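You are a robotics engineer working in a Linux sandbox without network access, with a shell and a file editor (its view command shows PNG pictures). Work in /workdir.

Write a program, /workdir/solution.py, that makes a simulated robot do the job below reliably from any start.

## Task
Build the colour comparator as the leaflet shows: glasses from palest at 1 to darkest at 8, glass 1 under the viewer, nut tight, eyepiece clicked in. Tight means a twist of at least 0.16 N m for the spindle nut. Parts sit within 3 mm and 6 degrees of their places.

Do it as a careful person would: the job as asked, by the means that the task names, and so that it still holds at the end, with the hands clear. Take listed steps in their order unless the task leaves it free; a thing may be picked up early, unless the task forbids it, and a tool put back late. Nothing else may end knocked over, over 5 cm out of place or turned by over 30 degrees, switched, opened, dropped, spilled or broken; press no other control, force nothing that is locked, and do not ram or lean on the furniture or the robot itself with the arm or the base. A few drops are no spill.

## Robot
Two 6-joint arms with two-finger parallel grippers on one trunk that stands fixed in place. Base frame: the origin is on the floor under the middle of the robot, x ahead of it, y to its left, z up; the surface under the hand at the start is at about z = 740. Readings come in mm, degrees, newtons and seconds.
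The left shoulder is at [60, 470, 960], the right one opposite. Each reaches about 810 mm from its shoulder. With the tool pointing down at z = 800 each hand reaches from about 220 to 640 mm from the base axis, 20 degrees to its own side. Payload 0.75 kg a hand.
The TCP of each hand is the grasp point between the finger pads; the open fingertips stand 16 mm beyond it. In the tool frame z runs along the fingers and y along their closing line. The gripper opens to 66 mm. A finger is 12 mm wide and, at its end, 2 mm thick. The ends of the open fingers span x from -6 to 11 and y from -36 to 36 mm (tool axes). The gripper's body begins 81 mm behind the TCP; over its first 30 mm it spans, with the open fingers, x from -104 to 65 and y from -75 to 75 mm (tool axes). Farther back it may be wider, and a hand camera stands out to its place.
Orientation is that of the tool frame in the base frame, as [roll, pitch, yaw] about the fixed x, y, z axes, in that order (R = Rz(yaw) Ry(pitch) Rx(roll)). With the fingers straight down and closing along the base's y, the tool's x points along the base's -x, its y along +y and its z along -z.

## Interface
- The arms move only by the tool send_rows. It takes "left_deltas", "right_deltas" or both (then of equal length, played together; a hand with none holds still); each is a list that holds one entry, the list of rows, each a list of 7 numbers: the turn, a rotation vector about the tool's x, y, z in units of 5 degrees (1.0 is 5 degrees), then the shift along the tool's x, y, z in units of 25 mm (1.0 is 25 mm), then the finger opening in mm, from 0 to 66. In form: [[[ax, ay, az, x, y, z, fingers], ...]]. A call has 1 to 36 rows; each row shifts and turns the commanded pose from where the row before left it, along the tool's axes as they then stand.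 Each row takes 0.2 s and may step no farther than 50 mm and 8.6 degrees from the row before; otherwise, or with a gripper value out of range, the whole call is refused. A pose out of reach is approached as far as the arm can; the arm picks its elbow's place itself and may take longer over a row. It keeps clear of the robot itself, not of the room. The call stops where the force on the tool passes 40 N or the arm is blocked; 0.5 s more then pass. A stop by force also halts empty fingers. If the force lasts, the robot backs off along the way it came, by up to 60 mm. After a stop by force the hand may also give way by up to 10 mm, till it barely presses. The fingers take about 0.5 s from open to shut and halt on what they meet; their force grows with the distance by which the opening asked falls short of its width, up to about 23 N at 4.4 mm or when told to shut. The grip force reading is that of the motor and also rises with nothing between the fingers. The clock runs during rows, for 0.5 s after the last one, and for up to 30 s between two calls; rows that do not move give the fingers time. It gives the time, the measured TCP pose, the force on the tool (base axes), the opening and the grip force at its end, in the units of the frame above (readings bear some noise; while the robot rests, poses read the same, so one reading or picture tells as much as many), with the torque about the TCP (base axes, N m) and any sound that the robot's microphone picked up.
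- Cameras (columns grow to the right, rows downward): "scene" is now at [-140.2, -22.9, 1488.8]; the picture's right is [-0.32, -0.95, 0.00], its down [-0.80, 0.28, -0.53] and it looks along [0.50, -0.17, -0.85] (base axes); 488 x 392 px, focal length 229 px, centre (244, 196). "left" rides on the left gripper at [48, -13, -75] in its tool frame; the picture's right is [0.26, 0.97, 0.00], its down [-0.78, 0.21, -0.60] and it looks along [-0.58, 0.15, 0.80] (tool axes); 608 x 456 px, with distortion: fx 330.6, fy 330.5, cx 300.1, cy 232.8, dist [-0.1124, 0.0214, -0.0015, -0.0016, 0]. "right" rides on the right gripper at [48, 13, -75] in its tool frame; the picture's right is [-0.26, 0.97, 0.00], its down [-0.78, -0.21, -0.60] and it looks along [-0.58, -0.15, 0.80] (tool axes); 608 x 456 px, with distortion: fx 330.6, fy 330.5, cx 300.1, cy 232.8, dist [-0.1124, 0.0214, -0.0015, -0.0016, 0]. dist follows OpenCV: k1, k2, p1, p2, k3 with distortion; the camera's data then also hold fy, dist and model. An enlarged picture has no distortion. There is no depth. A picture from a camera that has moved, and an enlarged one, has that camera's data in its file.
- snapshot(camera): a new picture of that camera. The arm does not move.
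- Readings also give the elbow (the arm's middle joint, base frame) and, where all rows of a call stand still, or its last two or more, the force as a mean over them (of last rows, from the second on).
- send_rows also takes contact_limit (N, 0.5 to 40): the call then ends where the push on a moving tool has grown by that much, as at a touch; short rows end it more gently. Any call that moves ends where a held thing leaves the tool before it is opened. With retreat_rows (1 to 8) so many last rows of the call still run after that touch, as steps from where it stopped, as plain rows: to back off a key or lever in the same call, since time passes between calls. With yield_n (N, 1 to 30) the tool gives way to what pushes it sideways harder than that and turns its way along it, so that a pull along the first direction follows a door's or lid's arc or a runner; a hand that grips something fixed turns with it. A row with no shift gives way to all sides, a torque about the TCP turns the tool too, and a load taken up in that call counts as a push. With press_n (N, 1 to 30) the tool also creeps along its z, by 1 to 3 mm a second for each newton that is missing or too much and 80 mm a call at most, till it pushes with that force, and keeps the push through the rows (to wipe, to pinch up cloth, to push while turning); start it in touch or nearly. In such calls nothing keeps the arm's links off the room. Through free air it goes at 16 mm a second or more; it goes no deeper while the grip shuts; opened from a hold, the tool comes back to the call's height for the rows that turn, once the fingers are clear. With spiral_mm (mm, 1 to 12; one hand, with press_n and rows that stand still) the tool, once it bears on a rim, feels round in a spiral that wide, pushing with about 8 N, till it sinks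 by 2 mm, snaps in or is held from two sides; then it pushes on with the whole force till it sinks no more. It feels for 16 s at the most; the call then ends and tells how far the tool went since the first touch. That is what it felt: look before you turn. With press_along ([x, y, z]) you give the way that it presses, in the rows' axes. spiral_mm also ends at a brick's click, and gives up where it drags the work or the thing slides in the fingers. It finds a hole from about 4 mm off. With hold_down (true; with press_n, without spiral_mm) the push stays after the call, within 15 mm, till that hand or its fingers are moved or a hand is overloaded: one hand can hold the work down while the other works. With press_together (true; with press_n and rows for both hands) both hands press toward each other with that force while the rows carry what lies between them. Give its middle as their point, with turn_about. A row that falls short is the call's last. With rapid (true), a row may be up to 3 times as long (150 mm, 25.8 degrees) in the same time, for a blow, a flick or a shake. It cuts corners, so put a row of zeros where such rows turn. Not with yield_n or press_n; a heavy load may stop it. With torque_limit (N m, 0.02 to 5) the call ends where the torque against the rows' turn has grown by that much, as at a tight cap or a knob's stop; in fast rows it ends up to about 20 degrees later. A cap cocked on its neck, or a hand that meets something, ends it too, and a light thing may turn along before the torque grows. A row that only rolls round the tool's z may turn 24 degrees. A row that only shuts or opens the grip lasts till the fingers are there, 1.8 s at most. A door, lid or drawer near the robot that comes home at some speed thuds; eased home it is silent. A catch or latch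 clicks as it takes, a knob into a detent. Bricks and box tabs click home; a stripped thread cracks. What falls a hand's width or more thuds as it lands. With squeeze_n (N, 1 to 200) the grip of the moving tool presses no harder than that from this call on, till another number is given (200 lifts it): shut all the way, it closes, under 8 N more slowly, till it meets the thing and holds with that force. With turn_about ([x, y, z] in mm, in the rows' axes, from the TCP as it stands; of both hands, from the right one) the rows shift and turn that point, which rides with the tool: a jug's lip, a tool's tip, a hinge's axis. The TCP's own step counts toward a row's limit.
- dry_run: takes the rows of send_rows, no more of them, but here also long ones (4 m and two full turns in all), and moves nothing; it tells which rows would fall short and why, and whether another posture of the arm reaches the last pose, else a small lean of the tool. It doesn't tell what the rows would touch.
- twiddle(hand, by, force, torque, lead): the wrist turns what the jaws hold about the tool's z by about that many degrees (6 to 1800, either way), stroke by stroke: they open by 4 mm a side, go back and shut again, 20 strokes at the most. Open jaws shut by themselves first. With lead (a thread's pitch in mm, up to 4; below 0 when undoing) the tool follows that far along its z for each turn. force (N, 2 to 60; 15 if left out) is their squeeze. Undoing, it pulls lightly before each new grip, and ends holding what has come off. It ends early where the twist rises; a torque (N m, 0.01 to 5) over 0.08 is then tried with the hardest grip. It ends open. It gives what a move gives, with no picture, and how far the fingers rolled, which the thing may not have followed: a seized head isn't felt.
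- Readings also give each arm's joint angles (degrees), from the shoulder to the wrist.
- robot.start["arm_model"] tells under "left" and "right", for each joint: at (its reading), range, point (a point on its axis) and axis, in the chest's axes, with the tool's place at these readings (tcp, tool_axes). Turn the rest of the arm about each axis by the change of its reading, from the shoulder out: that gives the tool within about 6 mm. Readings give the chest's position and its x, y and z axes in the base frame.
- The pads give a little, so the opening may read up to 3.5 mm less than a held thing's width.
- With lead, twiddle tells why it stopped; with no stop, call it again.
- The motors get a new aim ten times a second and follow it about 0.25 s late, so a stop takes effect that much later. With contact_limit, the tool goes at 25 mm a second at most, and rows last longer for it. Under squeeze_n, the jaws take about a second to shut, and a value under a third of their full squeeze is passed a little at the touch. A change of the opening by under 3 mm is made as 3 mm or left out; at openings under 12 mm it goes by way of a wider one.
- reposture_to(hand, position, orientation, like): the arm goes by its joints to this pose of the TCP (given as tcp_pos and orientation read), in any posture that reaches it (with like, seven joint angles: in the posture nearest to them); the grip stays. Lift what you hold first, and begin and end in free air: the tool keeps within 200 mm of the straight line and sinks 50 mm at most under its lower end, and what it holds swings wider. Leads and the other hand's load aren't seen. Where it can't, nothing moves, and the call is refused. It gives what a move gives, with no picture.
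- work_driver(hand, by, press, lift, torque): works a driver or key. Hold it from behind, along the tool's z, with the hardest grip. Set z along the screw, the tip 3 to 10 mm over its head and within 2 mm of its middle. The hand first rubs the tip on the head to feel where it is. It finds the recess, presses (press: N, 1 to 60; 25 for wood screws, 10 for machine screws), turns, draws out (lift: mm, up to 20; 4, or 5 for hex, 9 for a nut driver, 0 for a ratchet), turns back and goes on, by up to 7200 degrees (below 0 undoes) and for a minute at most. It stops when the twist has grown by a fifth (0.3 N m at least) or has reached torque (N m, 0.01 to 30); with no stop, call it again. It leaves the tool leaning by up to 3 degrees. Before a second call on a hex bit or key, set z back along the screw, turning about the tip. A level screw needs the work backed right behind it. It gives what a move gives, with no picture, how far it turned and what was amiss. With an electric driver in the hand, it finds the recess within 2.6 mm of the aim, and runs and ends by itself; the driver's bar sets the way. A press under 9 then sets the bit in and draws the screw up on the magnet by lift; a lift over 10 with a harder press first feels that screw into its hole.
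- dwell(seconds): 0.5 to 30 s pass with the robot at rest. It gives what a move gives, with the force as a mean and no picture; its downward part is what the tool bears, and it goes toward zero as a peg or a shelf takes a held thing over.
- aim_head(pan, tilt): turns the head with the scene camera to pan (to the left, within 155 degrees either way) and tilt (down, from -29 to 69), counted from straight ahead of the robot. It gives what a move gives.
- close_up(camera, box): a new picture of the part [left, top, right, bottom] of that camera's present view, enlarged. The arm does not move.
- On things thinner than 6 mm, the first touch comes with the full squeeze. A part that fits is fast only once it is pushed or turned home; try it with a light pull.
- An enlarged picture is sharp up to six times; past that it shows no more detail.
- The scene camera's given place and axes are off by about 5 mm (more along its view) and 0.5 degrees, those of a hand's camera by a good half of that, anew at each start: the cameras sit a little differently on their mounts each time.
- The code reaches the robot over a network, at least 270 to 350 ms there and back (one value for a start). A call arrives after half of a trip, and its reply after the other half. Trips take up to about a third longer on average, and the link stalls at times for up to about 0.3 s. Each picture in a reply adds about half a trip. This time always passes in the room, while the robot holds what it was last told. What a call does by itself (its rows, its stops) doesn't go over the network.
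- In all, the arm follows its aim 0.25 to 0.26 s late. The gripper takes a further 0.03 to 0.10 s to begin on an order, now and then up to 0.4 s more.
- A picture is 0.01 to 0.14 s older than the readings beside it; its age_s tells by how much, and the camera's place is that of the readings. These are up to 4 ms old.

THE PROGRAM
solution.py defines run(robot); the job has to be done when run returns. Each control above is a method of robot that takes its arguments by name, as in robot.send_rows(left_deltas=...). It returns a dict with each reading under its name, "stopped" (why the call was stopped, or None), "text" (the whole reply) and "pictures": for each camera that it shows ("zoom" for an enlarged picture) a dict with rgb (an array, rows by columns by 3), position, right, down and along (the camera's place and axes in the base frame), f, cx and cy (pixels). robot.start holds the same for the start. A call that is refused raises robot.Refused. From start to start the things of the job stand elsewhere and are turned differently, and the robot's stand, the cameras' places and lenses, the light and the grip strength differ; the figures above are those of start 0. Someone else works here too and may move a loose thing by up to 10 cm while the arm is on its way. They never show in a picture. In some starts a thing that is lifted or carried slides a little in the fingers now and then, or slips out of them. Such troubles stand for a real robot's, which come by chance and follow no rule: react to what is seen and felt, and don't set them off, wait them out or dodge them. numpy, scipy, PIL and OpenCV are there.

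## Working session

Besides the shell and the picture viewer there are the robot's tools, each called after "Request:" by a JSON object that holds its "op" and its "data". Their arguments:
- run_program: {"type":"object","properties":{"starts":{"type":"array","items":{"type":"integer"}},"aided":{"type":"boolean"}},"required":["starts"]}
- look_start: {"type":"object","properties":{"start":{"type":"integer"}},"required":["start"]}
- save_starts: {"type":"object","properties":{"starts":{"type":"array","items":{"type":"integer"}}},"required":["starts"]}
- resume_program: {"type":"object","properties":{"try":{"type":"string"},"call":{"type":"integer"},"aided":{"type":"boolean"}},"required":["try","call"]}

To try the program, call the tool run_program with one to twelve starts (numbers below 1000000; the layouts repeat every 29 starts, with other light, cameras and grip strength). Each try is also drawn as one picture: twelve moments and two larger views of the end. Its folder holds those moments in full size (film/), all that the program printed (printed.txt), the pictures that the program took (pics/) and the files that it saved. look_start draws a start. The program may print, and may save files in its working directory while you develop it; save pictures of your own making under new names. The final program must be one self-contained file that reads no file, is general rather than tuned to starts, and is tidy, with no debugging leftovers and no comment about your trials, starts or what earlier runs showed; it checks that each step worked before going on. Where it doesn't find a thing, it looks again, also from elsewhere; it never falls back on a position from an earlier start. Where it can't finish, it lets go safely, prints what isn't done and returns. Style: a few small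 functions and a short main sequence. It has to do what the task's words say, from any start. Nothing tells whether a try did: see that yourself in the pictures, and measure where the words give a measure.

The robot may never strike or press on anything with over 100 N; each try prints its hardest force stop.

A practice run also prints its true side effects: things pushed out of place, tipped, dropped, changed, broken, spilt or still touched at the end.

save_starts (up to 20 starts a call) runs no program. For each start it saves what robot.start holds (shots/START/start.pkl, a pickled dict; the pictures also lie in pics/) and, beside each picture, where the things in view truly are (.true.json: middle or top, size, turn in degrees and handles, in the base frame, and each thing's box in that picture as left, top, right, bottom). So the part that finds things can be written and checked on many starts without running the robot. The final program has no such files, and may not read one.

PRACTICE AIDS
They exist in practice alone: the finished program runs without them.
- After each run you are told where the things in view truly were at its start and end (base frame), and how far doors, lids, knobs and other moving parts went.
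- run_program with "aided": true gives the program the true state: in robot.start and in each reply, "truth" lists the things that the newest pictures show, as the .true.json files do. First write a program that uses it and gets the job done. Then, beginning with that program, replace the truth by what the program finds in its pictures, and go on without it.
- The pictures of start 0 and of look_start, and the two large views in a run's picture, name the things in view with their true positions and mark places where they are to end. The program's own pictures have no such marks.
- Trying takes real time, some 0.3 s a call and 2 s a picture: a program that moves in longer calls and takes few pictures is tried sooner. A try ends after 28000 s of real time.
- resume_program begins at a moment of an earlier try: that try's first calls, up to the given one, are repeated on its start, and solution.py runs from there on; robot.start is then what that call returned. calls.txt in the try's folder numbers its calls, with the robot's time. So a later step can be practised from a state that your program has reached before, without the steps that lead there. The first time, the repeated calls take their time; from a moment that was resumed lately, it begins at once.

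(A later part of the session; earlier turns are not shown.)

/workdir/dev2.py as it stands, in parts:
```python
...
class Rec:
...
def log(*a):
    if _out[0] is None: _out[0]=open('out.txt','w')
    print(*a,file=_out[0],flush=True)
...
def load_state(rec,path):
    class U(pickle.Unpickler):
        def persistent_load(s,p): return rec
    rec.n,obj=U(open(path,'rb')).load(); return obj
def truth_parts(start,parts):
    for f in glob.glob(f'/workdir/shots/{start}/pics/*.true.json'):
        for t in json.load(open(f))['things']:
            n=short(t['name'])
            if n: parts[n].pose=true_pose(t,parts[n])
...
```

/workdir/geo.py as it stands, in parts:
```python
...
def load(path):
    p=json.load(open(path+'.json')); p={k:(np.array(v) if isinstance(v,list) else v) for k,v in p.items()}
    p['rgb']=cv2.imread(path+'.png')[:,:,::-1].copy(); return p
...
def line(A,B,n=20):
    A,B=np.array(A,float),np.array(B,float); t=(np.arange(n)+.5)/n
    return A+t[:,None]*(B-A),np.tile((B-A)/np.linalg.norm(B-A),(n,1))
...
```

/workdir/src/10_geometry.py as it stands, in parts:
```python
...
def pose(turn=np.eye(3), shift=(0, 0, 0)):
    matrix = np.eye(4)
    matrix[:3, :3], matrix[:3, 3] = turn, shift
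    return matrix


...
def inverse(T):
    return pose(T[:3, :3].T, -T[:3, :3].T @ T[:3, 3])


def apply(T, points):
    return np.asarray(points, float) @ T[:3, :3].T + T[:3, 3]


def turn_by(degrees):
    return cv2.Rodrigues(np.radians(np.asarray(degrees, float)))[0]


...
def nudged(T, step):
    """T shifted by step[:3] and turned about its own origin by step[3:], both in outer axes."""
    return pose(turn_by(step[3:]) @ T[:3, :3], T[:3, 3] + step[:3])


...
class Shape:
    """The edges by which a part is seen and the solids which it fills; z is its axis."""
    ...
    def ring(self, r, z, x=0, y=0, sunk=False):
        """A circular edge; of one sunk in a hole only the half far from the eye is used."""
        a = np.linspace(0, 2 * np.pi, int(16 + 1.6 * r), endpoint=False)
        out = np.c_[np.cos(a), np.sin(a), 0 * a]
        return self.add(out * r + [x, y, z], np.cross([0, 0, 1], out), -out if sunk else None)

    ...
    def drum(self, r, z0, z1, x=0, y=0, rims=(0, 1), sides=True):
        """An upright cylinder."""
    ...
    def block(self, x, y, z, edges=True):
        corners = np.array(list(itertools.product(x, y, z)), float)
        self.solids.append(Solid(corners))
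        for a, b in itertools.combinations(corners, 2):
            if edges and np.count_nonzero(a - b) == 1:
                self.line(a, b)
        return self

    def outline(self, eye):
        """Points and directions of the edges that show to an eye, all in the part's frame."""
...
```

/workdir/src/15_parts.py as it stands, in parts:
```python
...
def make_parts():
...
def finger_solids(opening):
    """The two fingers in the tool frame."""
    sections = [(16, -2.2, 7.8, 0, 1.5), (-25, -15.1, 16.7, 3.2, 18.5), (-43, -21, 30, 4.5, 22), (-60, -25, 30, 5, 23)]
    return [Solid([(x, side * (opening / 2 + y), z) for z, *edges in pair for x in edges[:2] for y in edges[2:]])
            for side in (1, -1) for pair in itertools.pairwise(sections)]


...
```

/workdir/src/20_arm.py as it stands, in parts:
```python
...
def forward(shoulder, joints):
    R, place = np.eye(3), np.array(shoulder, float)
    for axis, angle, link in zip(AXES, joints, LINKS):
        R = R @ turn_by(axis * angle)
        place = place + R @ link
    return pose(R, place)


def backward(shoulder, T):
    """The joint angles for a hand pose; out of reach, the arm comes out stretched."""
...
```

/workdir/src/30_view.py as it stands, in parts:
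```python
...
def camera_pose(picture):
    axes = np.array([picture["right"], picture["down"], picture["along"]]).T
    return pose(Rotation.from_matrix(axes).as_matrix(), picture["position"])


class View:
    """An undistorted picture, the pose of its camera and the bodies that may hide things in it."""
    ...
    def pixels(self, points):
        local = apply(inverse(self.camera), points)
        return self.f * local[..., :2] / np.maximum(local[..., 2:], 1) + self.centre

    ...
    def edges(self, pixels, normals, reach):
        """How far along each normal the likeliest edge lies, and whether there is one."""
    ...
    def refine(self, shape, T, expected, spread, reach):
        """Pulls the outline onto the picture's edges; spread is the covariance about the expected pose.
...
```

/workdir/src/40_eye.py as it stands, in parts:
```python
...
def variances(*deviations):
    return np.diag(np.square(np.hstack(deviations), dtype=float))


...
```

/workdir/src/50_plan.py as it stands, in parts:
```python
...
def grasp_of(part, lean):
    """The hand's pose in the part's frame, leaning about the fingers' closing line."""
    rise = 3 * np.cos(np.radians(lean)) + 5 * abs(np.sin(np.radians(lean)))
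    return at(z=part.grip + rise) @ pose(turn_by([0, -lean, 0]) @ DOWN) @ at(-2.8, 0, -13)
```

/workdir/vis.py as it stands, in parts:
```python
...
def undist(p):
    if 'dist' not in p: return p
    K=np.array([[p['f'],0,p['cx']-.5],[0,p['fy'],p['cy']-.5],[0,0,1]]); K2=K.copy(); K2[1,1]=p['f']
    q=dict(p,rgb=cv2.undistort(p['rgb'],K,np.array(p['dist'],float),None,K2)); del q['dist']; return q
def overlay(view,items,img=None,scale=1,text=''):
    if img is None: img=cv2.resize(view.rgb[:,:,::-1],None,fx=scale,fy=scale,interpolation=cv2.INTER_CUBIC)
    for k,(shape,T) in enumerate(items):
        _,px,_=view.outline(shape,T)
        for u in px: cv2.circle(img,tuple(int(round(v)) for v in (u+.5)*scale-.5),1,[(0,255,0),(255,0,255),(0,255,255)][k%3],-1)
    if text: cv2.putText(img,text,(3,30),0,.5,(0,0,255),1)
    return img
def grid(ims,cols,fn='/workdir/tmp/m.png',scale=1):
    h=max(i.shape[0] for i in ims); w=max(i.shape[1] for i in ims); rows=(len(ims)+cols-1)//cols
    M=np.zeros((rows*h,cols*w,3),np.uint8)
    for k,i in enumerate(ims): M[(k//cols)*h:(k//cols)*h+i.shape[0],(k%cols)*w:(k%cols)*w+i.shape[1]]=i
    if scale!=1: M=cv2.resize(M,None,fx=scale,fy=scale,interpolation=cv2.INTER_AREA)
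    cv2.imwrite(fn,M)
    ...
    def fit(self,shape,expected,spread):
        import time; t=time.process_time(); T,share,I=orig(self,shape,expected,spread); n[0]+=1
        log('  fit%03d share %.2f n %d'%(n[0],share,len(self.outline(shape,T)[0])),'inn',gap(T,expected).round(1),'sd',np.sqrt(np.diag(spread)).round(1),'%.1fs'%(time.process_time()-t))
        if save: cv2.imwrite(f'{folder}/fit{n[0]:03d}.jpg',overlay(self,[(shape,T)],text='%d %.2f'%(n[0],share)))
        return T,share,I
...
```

View /workdir/tmp/m.png

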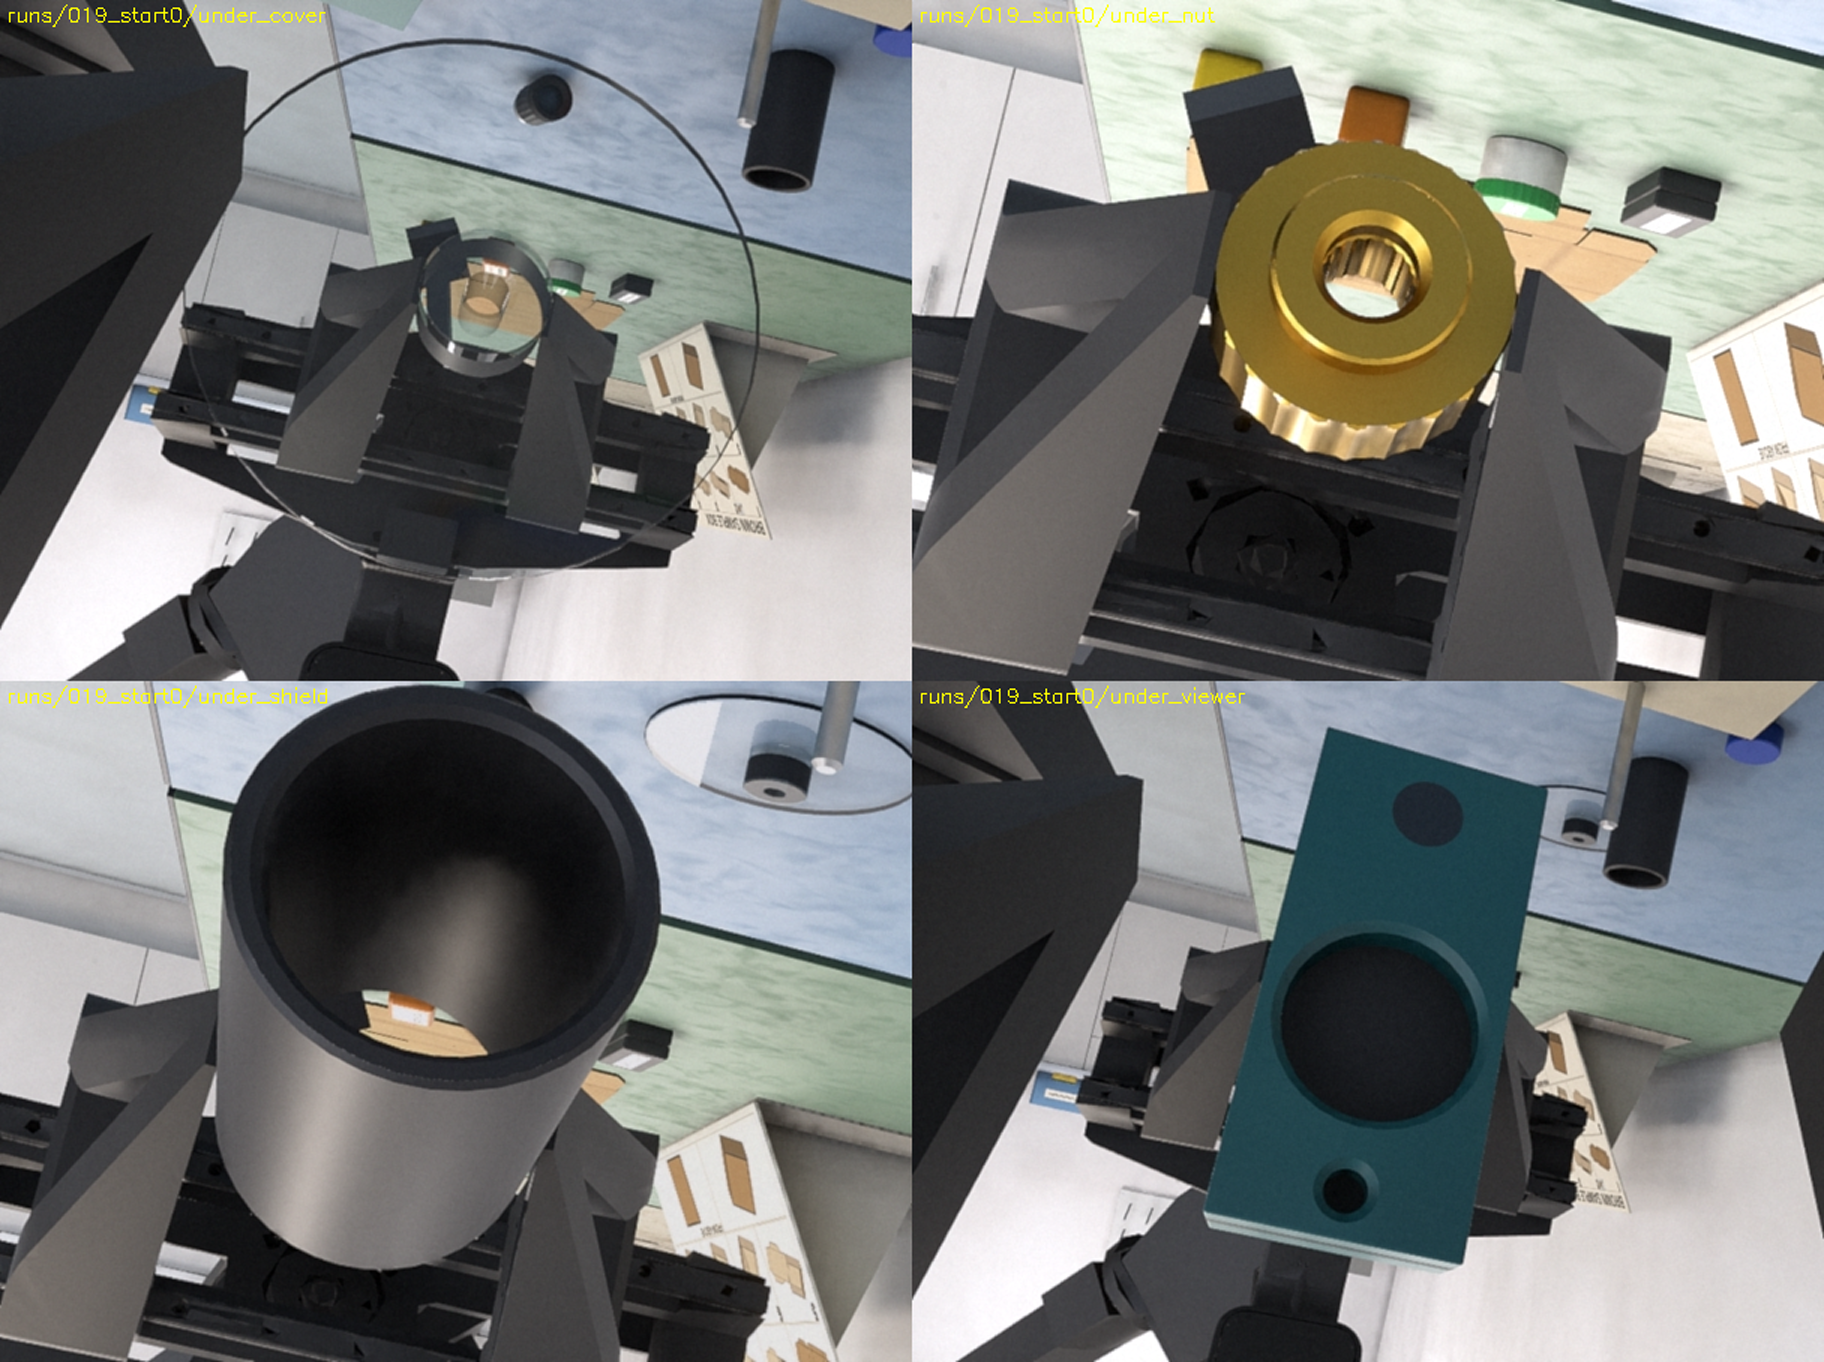

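```bash
cd /workdir && cat geo.py | head -70; cat > tmp/a.py <<'E'
import sys; sys.path.insert(0,'/workdir')
from dev2 import *
v,T=pickle.load(open('runs/019_start0/under_viewer.pkl','rb')); v.screens=[]
sh=Shape().block((-55.5,55.5),(-26,26),(0,26))
T,share,_=v.fit(sh,T,variances(6,6,6,2,2,2)); print(share)
T,share,_=v.refine(sh,T,T,variances(3,3,3,2,2,2),2); print(share)
def rect(v,T,z,ext,k=8):
    xs=np.arange(-ext[0]*k,ext[0]*k)/k; ys=np.arange(-ext[1]*k,ext[1]*k)/k
    P=np.stack([*np.meshgrid(xs,ys),np.full((len(ys),len(xs)),z)],-1)
    im=cv2.remap(v.rgb[:,:,::-1],v.pixels(apply(T,P)).astype(np.float32),None,cv2.INTER_CUBIC)
    im=np.clip(im*2.2,0,255).astype(np.uint8)
    for x in range(-ext[0],ext[0],10): cv2.line(im,((x+ext[0])*k,0),((x+ext[0])*k,14),(0,0,255)); cv2.putText(im,str(x),((x+ext[0])*k,28),0,.4,(0,0,255))
    cv2.line(im,(0,ext[1]*k),(2*ext[0]*k,ext[1]*k),(0,0,255))
    return im
grid([rect(v,T,0,(60,30),12),rect(v,T,8,(60,30),12)],1)
E
python - < tmp/a.py
```

```text
"""offline tools: fit geometry from pictures"""
from dev import *
import cv2, json
from scipy.optimize import least_squares
def load(path):
    p=json.load(open(path+'.json')); p={k:(np.array(v) if isinstance(v,list) else v) for k,v in p.items()}
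    p['rgb']=cv2.imread(path+'.png')[:,:,::-1].copy(); return p
def camT(p): return mk(Rot.from_matrix(np.array([p['right'],p['down'],p['along']]).T).as_matrix(),p['position'])
def pc(p,X):
    x,y=X[...,0]/X[...,2],X[...,1]/X[...,2]
    if 'dist' in p:
        k1,k2,p1,p2,k3=p['dist']; r2=x*x+y*y; g=1+k1*r2+k2*r2*r2+k3*r2**3
        x,y=x*g+2*p1*x*y+p2*(r2+2*x*x),y*g+p1*(r2+2*y*y)+2*p2*x*y
    return np.stack([p['f']*x+p['cx']-.5,p.get('fy',p['f'])*y+p['cy']-.5],-1)
def ap(T,P): return np.asarray(P)@T[:3,:3].T+T[:3,3]
def ring(r,z,x=0,y=0,n=48,a0=0,a1=360):
    a=np.radians(np.linspace(a0,a1,n,endpoint=False)); return np.c_[x+r*np.cos(a),y+r*np.sin(a),np.full(n,z)],np.c_[-np.sin(a),np.cos(a),0*a]
def line(A,B,n=20):
    A,B=np.array(A,float),np.array(B,float); t=(np.arange(n)+.5)/n
    return A+t[:,None]*(B-A),np.tile((B-A)/np.linalg.norm(B-A),(n,1))
def backproj(p,T,u,z):
    """pixel (array idx) -> point on plane z in the object frame; T object->camera"""
    u=np.atleast_2d(np.array(u,float))
    K=np.array([[p['f'],0,p['cx']-.5],[0,p.get('fy',p['f']),p['cy']-.5],[0,0,1]])
    x=cv2.undistortPoints(u[:,None],K,np.array(p.get('dist',np.zeros(5)),float))[:,0]
    C=inv(T); d=np.c_[x,np.ones(len(x))]@C[:3,:3].T
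    return C[:3,3]+d*((z-C[2,3])/d[:,2])[:,None]
def rectify(p,T,z,cx,cy,half,res):
    n=int(2*half/res); g=(np.arange(n)-n/2+.5)*res
    X,Y=np.meshgrid(cx+g,cy-g); u=pc(p,ap(T,np.dstack([X,Y,np.full_like(X,z)]))).astype(np.float32)
    return cv2.remap(p['rgb'],u[...,0],u[...,1],cv2.INTER_CUBIC)
def draw(p,T,curves,scale=2,img=None,col=(0,255,0)):
    if img is None: img=cv2.resize(p['rgb'][:,:,::-1],None,fx=scale,fy=scale,interpolation=cv2.INTER_CUBIC)
    for P,_ in curves:
        for u in pc(p,ap(T,P)): 
            if np.abs(u).max()<5000: cv2.circle(img,(int(round((u[0]+.5)*scale-.5)),int(round((u[1]+.5)*scale-.5))),1,col,-1)
    return img
def edges(p,T,P,D,R):
    u=pc(p,ap(T,P)); t=pc(p,ap(T,P+.01*D))-u; t/=np.linalg.norm(t,axis=1)[:,None]; n=np.c_[t[:,1],-t[:,0]]
    s=np.arange(-R-1,R+1.01,.5)
    if 'F' not in p: p['F']=cv2.GaussianBlur(np.sqrt(p['rgb'].astype(np.float32)+4),(0,0),.7)
    prof=0
    for k in (-1.5,0,1.5):
        m=(u[:,None]+k*t[:,None]+s[None,:,None]*n[:,None]).astype(np.float32)
        prof=prof+cv2.remap(p['F'],m[...,0],m[...,1],cv2.INTER_CUBIC,borderMode=cv2.BORDER_REPLICATE)/3
    g=np.linalg.norm(prof[:,2:]-prof[:,:-2],axis=2); s=s[1:-1]
    pk=(g[:,1:-1]>=g[:,:-2])&(g[:,1:-1]>g[:,2:])
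    sc=pk*g[:,1:-1]*np.exp(-.5*(s[1:-1]/(R*.6))**2); i=sc.argmax(1)+1; k=np.arange(len(u))
    a,b,c=g[k,i-1],g[k,i],g[k,i+1]; off=s[i]+.25*(a-c)/np.minimum(a-2*b+c,-1e-6)
    H,W=p['rgb'].shape[:2]
    ok=(sc.max(1)>.06)&(u[:,0]>R)&(u[:,1]>R)&(u[:,0]<W-R)&(u[:,1]<H-R)
    return u+off[:,None]*n,n,ok
def T6(x): return mk(rv(x[:3]),x[3:6])
def x6(T): return np.r_[lg(T[:3,:3]),T[:3,3]]
def bundle(pics,Ts,model,g,free,Rs=(10,6,4,3,2,2),prior=None):
    """model(g,cam_pos,k)->list of curves"""
    Ts=list(Ts); g=dict(g); g0=dict(g)
    for R in Rs:
        C=[inv(T)[:3,3] for T in Ts]; E=[]
        for k,(p,T) in enumerate(zip(pics,Ts)):
            c=model(g,C[k],k); E.append(edges(p,T,np.vstack([a for a,b in c]),np.vstack([b for a,b in c]),R))
        def f(x):
            gg=dict(g,**dict(zip(free,x))); r=[(x[:len(free)]-np.array([g0[n] for n in free]))*.05]
            for k,p in enumerate(pics):
                T=Ts[k]@T6(x[len(free)+6*k:][:6]*[.01,.01,.01,1,1,1]); e,n,ok=E[k]
                r.append((((pc(p,ap(T,np.vstack([a for a,b in model(gg,C[k],k)])))-e)*n).sum(1))[ok])
                if prior is not None: r.append(prior(k,T))
            return np.concatenate(r)
        o=least_squares(f,np.r_[[g[n] for n in free],np.zeros(6*len(pics))],loss='cauchy',f_scale=max(.3,R/8),max_nfev=25)
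        g.update(zip(free,map(float,o.x))); Ts=[T@T6(o.x[len(free)+6*k:][:6]*[.01,.01,.01,1,1,1]) for k,T in enumerate(Ts)]
0.9370629370629371
0.9370629370629371
```

View /workdir/tmp/m.png

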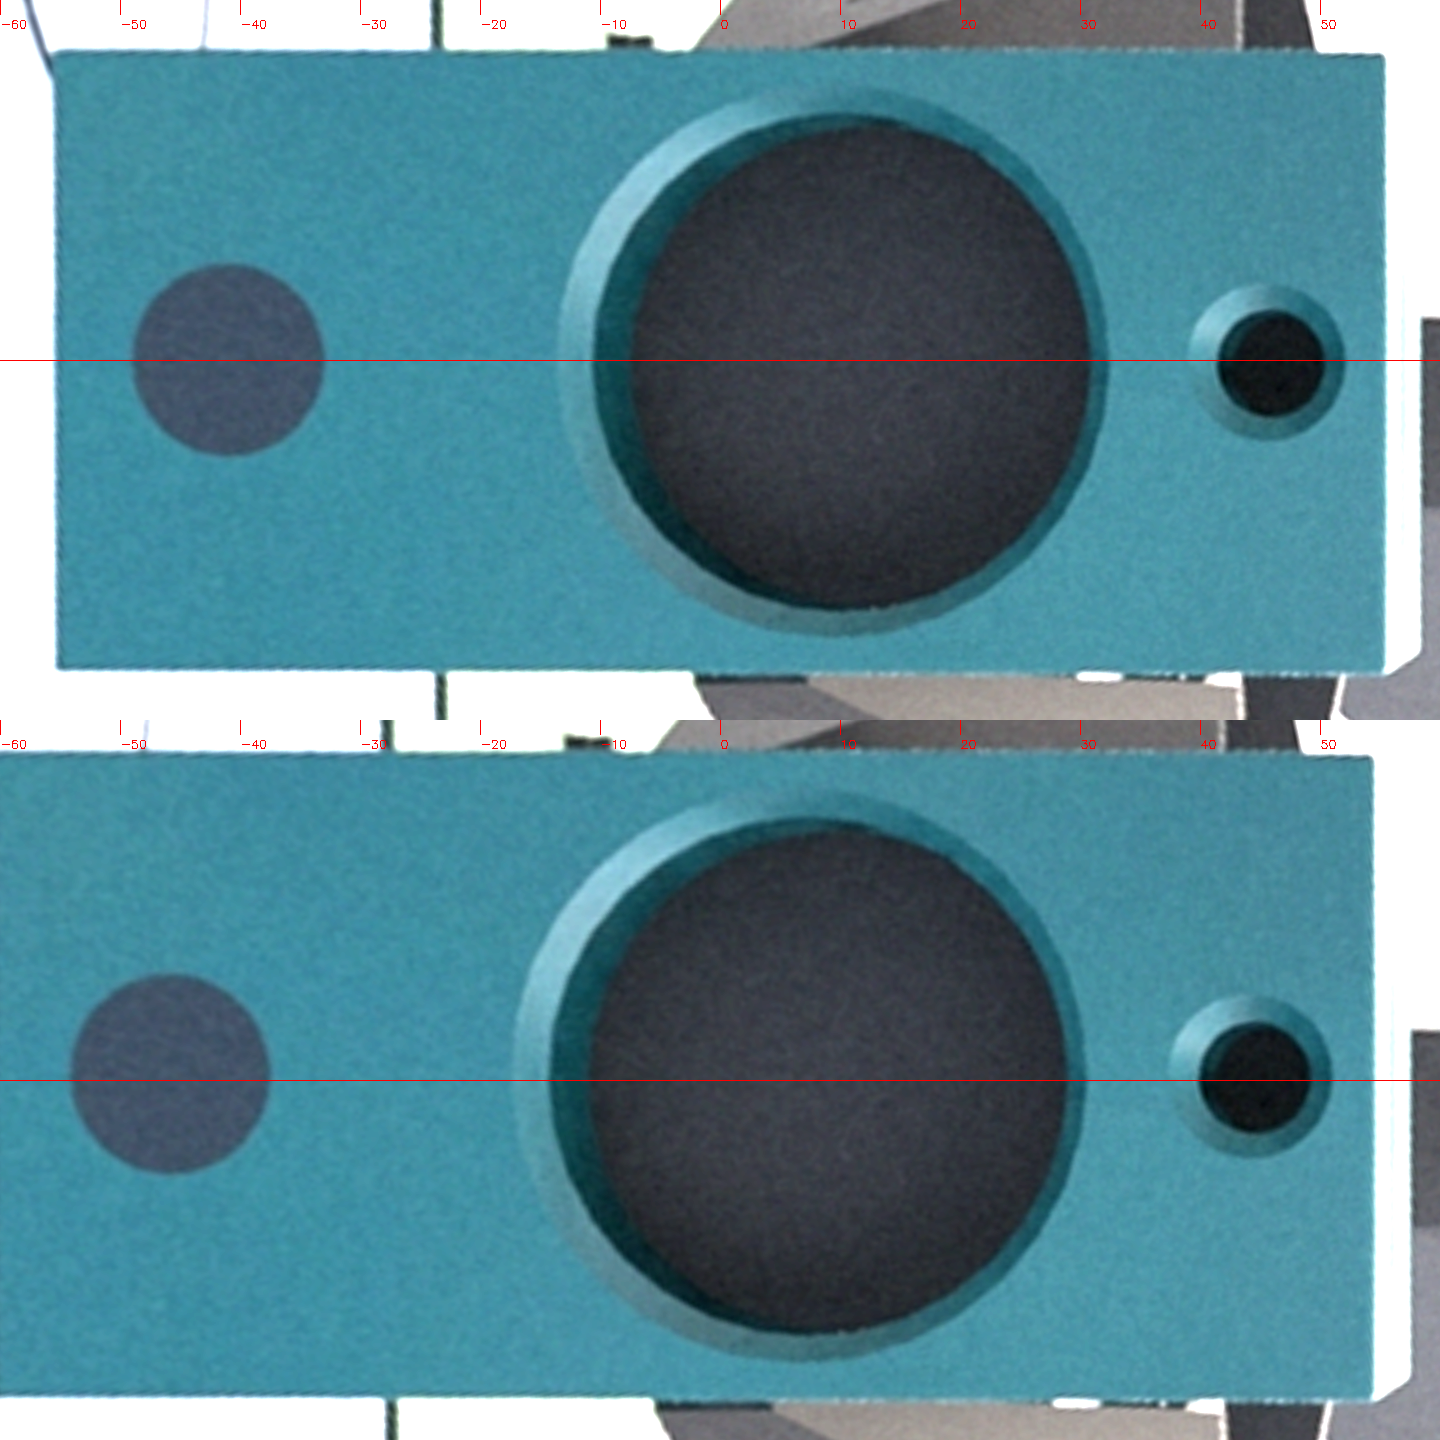

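```bash
cd /workdir && df -h /workdir | tail -1
cat > dims.py <<'E'
import sys; sys.path.insert(0,'/workdir')
from dev2 import *
from scipy.optimize import least_squares
def loadview(path,screens=()):
    p=json.load(open(path+'.json')); p['rgb']=cv2.imread(path+'.png')[:,:,::-1].copy(); p=undist(p)
    return View(p,camera_pose(p),screens)
def dims(make,g,free,items,spans=(5,4,3,2.5,2,2),tilt=1.0):
    """items: [view,T]; optimises named dimensions and the poses"""
    g=dict(g); T0=[T for _,T in items]
    for span in spans:
        A=[];b=[]; n=len(free)+6*len(items); shares=[]
        for k,(v,T) in enumerate(items):
            sh=make(**g); P,px,nr=v.outline(sh,T); off,ok=v.edges(px,nr,span); shares.append(np.mean(ok&(abs(off)<1)))
            J=np.zeros((len(P),n))
            for i,f in enumerate(free):
                P2,_=make(**dict(g,**{f:g[f]+.01})).outline(apply(inverse(T),v.camera[:3,3])); P2=apply(T,P2)
                near=norm(P2[None]-P[:,None],axis=2).argmin(1); good=norm(P2[near]-P,axis=1)<.05
                J[:,i]=np.where(good,((v.pixels(P2[near])-px)*nr).sum(1)*100,0)
            for i in range(6): J[:,len(free)+6*k+i]=((v.pixels(apply(nudged(T,np.eye(6)[i]*.01)@inverse(T),P))-px)*nr).sum(1)*100
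            w=ok/np.sqrt(1+(off/(.35*span))**2); A.append(J*w[:,None]); b.append(off*w)
            pr=np.zeros((6,n)); W=1/np.array([20,20,20,tilt,tilt,3]); pr[:,len(free)+6*k:][:,:6]=np.diag(W); A.append(pr); b.append(W*gap(T0[k],T))
        A.append(np.eye(n)[:len(free)]*.7); b.append(np.zeros(len(free)))
        x=np.linalg.lstsq(np.vstack(A),np.hstack(b),rcond=None)[0]
        for i,f in enumerate(free): g[f]=float(g[f]+x[i])
        for k,it in enumerate(items): it[1]=nudged(it[1],x[len(free)+6*k:][:6])
    print({k:round(x,2) for k,x in g.items()},np.round(shares,2))
    return g
E
ls runs/019_start0/pics | grep png | tr '\n' ' '; cat g_parts.py | head -40
```

```text
/dev/vda        252G  2.1G   80G   3% /
048_scene.png 051_zoom.png 059_zoom.png 065_zoom.png 066_zoom.png 081_zoom.png 091_zoom.png 095_zoom.png 096_zoom.png 112_zoom.png 126_zoom.png 129_zoom.png 130_zoom.png 142_zoom.png 151_zoom.png 155_zoom.png 156_zoom.png from geo import *
P=lambda i:load('runs/004_start0/pics/%03d_zoom'%i)
def pnp(p,T0,pts,px,w=(3,3,3,.01,.01,.01)):
    o=least_squares(lambda x:np.r_[(pc(p,ap(T0@T6(x),pts))-np.array(px)).ravel(),x*w],np.zeros(6)); return T0@T6(o.x)
ims=[]
# wheel
pics=[P(4),P(8),P(11)]
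obs=[{0:(290,236),3:(105,145),2:(125,291),1:(222,375),8:(345,374),7:(445,291),6:(469,148)},{0:(309,228),2:(138,90),1:(124,237),8:(208,343),7:(330,370),6:(443,315),5:(498,186),4:(441,50)},{0:(290,251),3:(72,297),2:(190,405),1:(342,416),8:(472,332),7:(523,160),4:(65,112)}]
cup=lambda k,R:[R*np.cos(-np.pi/4*(k-1)),R*np.sin(-np.pi/4*(k-1))]
Ts=[pnp(p,inv(camT(p))@mk(Rz(-11),[576,189,740]),[[0,0,19] if k==0 else cup(k,42.6)+[10] for k in o],list(o.values())) for p,o in zip(pics,obs)]
g=dict(R=58,t=3,Rc=42.6,ro=14,ri=11.7,zc=10,rh=12,zh=19,rb=4.4,rw=8,zw=2.5,rl=10.6,zl=9)
def model(g,C,k):
    c=[ring(g['rh'],g['zh']),ring(g['rb'],g['zh'],n=24),ring(g['R'],g['t'],n=120)]
    for i in range(1,9): c+=[ring(g['ro'],g['zc'],*cup(i,g['Rc']),n=24),ring(g['ri'],g['zc'],*cup(i,g['Rc']),n=24),near(g['rw'],g['zw'],C,*cup(i,g['Rc']),n=12,far=True),near(g['rl'],g['zl'],C,*cup(i,g['Rc']),n=12,far=True)]
    return c
g,Ts=bundle(pics,Ts,model,g,[k for k in g if k not in('zh','Rc')],Rs=(4,3,3,2,2))
ims+=[draw(p,T,model(g,inv(T)[:3,3],k),1.5) for k,(p,T) in enumerate(zip(pics,Ts))][1:]
for p,T in zip(pics,Ts):
    Ct=mk(Rz(-11),[576,189,740])@inv(T); Cr=camT(p); print(Ct[:3,3]-Cr[:3,3],np.degrees(lg(Ct[:3,:3]@Cr[:3,:3].T)))
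print('tab',[backproj(pics[0],Ts[0],[(191,422),(211,428),(214,419),(192,414)],z)[:,:2] for z in (3,6)])
# viewer
p=P(37); T0=inv(camT(p))@mk(Rz(-89),[358,-400,740])
T=pnp(p,T0,[[55.5,-26,26],[-55.5,-26,26],[55.5,26,26]],[(39,171),(578,93),(120,383)])
g=dict(L=55.5,W=26,h=26,xh=3,r=10.7,z0=0,rf=10,zf=14)
print('viewer hole',backproj(p,T,[(286,260)],26))
g['xh']=backproj(p,T,[(286,260)],26)[0,0]
def model(g,C,k):
    L,W,h=g['L'],g['W'],g['h']
    return [line([-L,-W,h],[L,-W,h],40),line([-L,W,h],[L,W,h],40),line([L,-W,h],[L,W,h],30),line([-L,-W,h],[-L,W,h],30),line([-L,-W,g['z0']],[L,-W,g['z0']],40),line([L,-W,0],[L,-W,h],10),line([-L,-W,0],[-L,-W,h],10),ring(g['r'],h,g['xh']),near(g['rf'],g['zf'],C,g['xh'],far=True)]
g['r']=12
g,(T,)=bundle([p],[T],model,g,['W','xh','r','z0','rf','zf'],Rs=(6,4,3,2,2)); ims.append(draw(p,T,model(g,inv(T)[:3,3],0),1.5))
Ct=mk(Rz(-89),[358,-400,740])@inv(T); Cr=camT(p); print(Ct[:3,3]-Cr[:3,3],np.degrees(lg(Ct[:3,:3]@Cr[:3,:3].T)))
E=Ct[:3,:3]@Cr[:3,:3].T
# cover
p=P(44); C0=camT(p); C0[:3,:3]=E@C0[:3,:3]
T=pnp(p,inv(C0)@mk(np.eye(3),[515,-495,740]),[[0,0,16],[0,56,2],[0,-56,2]],[(317,248),(528,180),(113,180)],(300,300,300,.01,.01,.01))
g=dict(R=55.7,z=2,r=12,h=16,z0=2)
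def model(g,C,k): return [ring(g['R'],g['z'],n=120),near(g['r'],g['h'],C,far=True),near(g['r'],g['z0'],C)]
g,(T,)=bundle([p],[T],model,g,['r','z','z0'],Rs=(25,15,8,6,4,3,2,2)); ims.append(draw(p,T,model(g,inv(T)[:3,3],0),1.5))
for k,i in enumerate(ims): cv2.imwrite(f'tmp/a{k}.png',i)
```

```bash
cd /workdir && cat > tmp/a.py <<'E'
import sys; sys.path.insert(0,'/workdir')
from dims import *
parts=make_parts(); truth_parts(0,parts)
W=load_state(Rec.__new__(Rec),'runs/019_start0/state_end.pkl'); R=W['right']; e=R.eye; a=R.arm
def hv(n):
    v=loadview('runs/019_start0/pics/%03d_zoom'%n)
    q=backward(a.shoulder,v.camera@inverse(e.given_mount)); H=forward(a.shoulder,q+a.offsets); v.camera=H@e.mount
    return v,H
def items(name,ns,under,shape,w):
    out=[]; p=parts[name]
    for k,n in enumerate(ns):
        v,H=hv(n); v.screens=[(s,H) for s in finger_solids(w+(12 if k==0 else 0))]
        T=p.pose if k==0 else H@inverse(grasp_of(p,0))
        T,s,_=v.fit(shape,T,variances(3,3,2,1,1,1)); out.append([v,T])
    v,T=pickle.load(open(f'runs/019_start0/under_{name}.pkl','rb'))
    if under:
        T,s,_=v.fit(shape,T,variances(5,5,5,1.5,1.5,1)); out.append([v,T])
    return out
ims=[]
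def nut(R,zb,rb,ri,zi,rc): return Shape().drum(R,zb,15).drum(rb,0,zb,sides=False,rims=[0]).ring(ri,15).ring(rc,0)
g=dict(R=13.8,zb=3,rb=8.5,ri=4.7,zi=14,rc=5.5); it=items('nut',(112,126,129),1,nut(**g),27)
g=dims(nut,g,['zb','rb','ri','rc'],it); ims+=[overlay(v,[(nut(**g),T)]) for v,T in it]
def shield(R,c,ri,rc): return Shape().drum(R,0,70-c,rims=[0]).ring(R-c,70).ring(ri,70).ring(rc,0)
g=dict(R=20.5,c=.6,ri=17.2,rc=18.2); it=items('shield',(81,91,95),1,shield(**g),40)
g=dims(shield,g,['c','ri','rc'],it); ims+=[overlay(v,[(shield(**g),T)]) for v,T in it]
def cover(R,z,r,zl): return Shape().ring(R,z).drum(r,zl,16)
g=dict(R=55.7,z=1.5,r=12.7,zl=3); it=items('cover',(142,151,155),1,cover(**g),25)
g=dims(cover,g,['z','r','zl'],it); ims+=[overlay(v,[(cover(**g),T)]) for v,T in it]
grid(ims,4,scale=.8)
E
python - < tmp/a.py
```

```text
{'R': 13.8, 'zb': 3.75, 'rb': 8.62, 'ri': 4.84, 'zi': 14, 'rc': 5.45} [0.87 0.83 0.73 0.38]
{'R': 20.5, 'c': 0.64, 'ri': 17.1, 'rc': 18.51} [0.65 0.71 0.65 0.79]
{'R': 55.7, 'z': 2.14, 'r': 12.93, 'zl': 6.0} [0.97 0.87 0.9  0.81]
```

View /workdir/tmp/m.png

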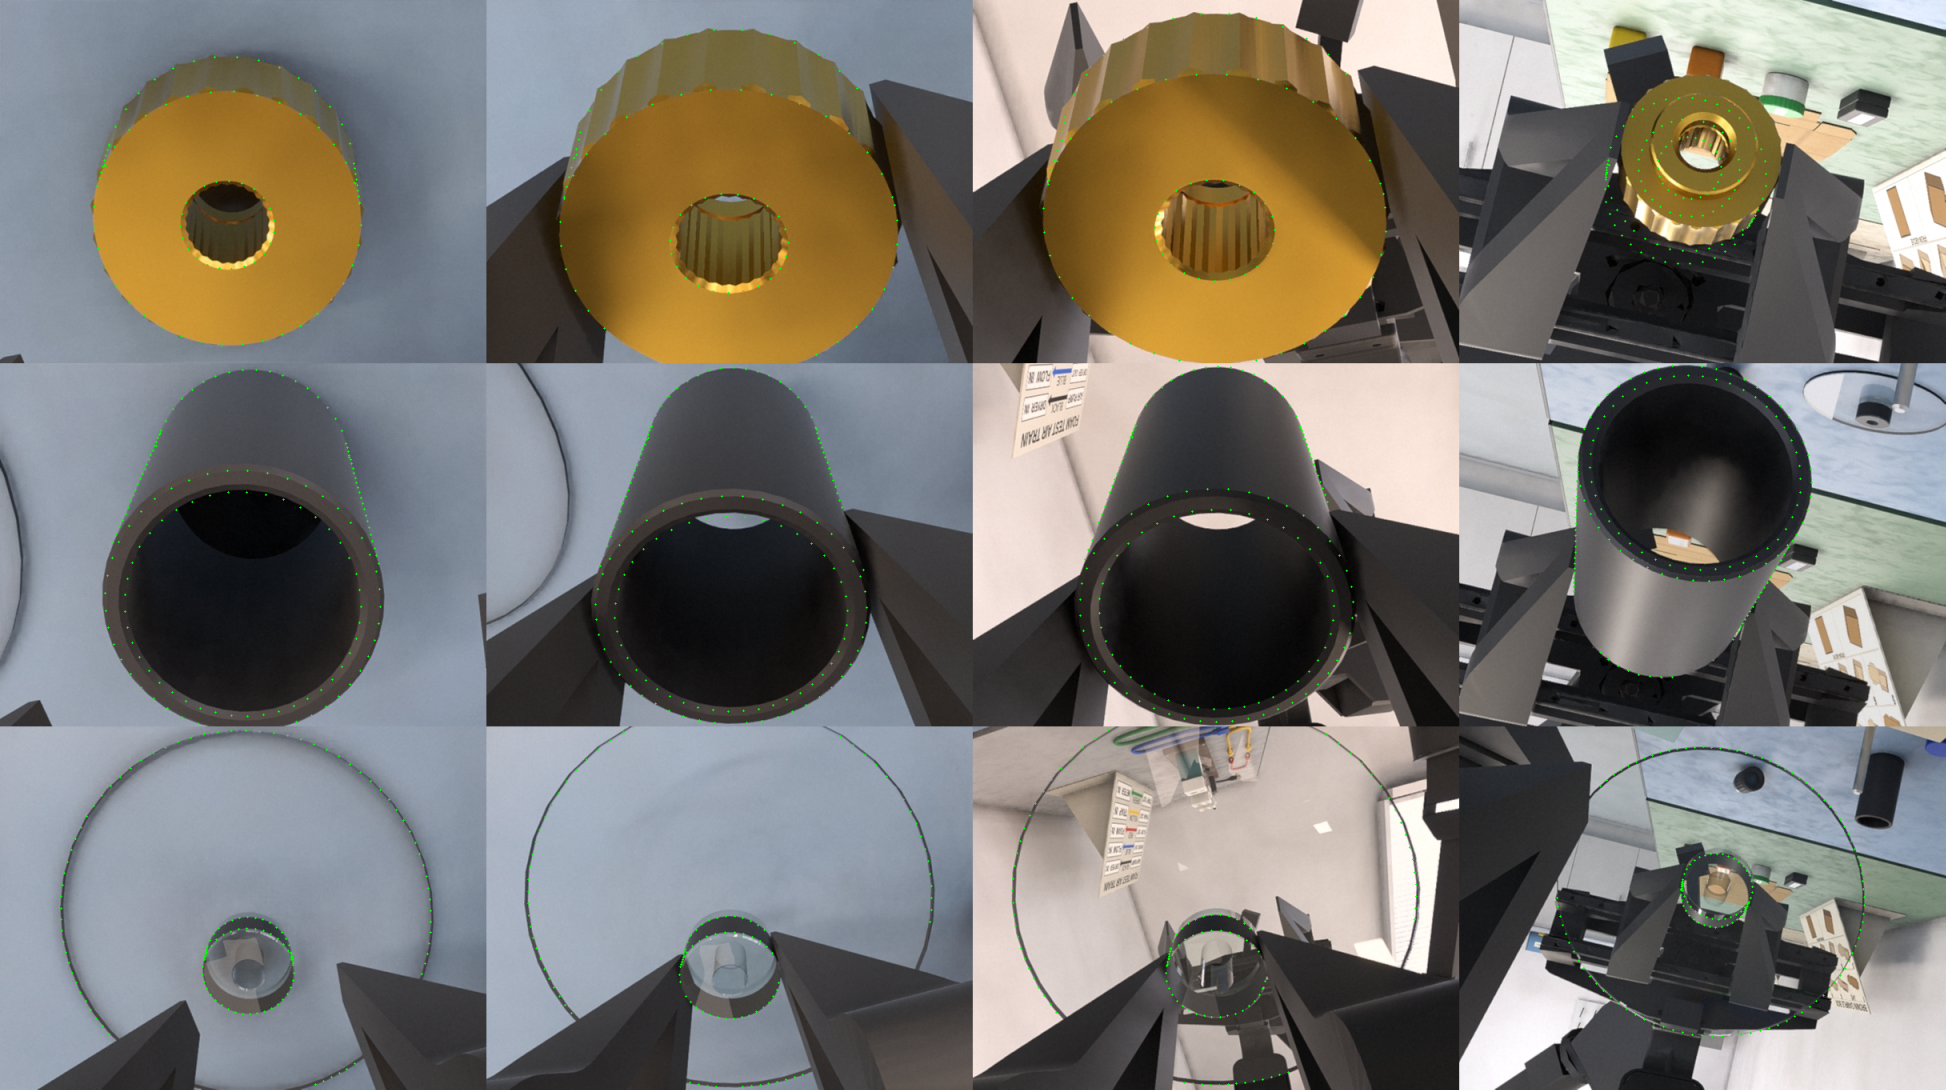

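```bash
cd /workdir && cat > tmp/a.py <<'E'
import sys; sys.path.insert(0,'/workdir')
from dims import *
parts=make_parts(); truth_parts(0,parts)
W=load_state(Rec.__new__(Rec),'runs/019_start0/state_end.pkl')
def hv(path,s='right',w=66):
    e=W[s].eye; a=W[s].arm; v=loadview(path)
    q=backward(a.shoulder,v.camera@inverse(e.given_mount)); H=forward(a.shoulder,q+a.offsets); v.camera=H@e.mount
    v.screens=[(s,H) for s in finger_solids(w)]
    return v,H
ims=[]
def one(n,make,g,free,T,s='right',sp=variances(4,4,2,.7,.7,1),spans=(8,6,5,4,3,2.5,2,2),tilt=.3):
    v,H=hv('runs/004_start0/pics/%03d_zoom'%n,s); T,sh,_=v.fit(make(**g),T,sp); it=[[v,T]]
    g=dims(make,g,free,it,spans,tilt); ims.append(overlay(v,[(make(**g),it[0][1])],scale=1.5)); print(it[0][1][:3,3])
one(15,lambda c,cb:Shape().drum(10,cb,14-c,rims=[0]).drum(10-c,13,14,rims=[1],sides=False),dict(c=.6,cb=.5),['c','cb'],parts['white'].pose,'left')
one(51,lambda c,cb:Shape().drum(15,cb,13-c,rims=[0]).drum(15-c,12,13,rims=[1],sides=False),dict(c=.6,cb=.5),['c','cb'],parts['filter'].pose)
one(34,lambda r,zc,c,zb:Shape().drum(r,zb,zc,rims=[0]).drum(16.5,zc,75-c,rims=[1],sides=False),dict(r=16,zc=72,c=.5,zb=.5),['r','zb'],parts['cell'].pose)
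def eye(rb,zb,r,zc,c): return Shape().drum(rb,c,zb,rims=[0]).drum(r,zb,zc,rims=[0]).drum(15,zc,41)
best=None
for yaw in(-110,70):
    T=at(398,-523,754,yaw)@pose(turn_by([0,87,0]))@at(z=-20.5)
    one(41,eye,dict(rb=11,zb=10,r=13.5,zc=33,c=.5),['rb','zb','r','zc'],T,sp=variances(4,4,1,3,3,20))
def cover(R,z,z0,r,zl): return Shape().ring(R,z).ring(R,z0).drum(r,zl,16)
it=[]; g=dict(R=56,z=2.6,z0=0,r=12.9,zl=6)
for k,n in enumerate((142,151,155)):
    v,H=hv('runs/019_start0/pics/%03d_zoom'%n,w=25+12*(k==0)); T=parts['cover'].pose if k==0 else H@inverse(grasp_of(parts['cover'],0))
    it.append([v,v.fit(cover(**g),T,variances(3,3,2,1,1,1))[0]])
g=dims(cover,g,['z','z0','r','zl'],it,(2,2,1.5,1.5)); ims.append(overlay(it[1][0],[(cover(**g),it[1][1])],scale=1.5))
grid(ims,3,scale=.7)
E
python - < tmp/a.py
```

```text
{'c': 0.65, 'cb': 0.3} [0.73]
[418.1   85.7  740.32]
{'c': 0.69, 'cb': 0.35} [0.79]
[ 561.76 -308.84  741.98]
{'r': 16.29, 'zc': 72, 'c': 0.5, 'zb': 2.67} [0.96]
[ 317.72 -117.01  742.13]
{'rb': 10.85, 'zb': 9.73, 'r': 13.54, 'zc': 32.15, 'c': 0.5} [0.47]
[ 406.51 -502.8   752.42]
{'rb': 10.79, 'zb': 10.59, 'r': 13.77, 'zc': 32.79, 'c': 0.5} [0.8]
[ 391.31 -541.48  750.9 ]
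{'R': 56, 'z': 3.69, 'z0': 1.69, 'r': 13.14, 'zl': 6.36} [0.95 0.96 0.93]
```

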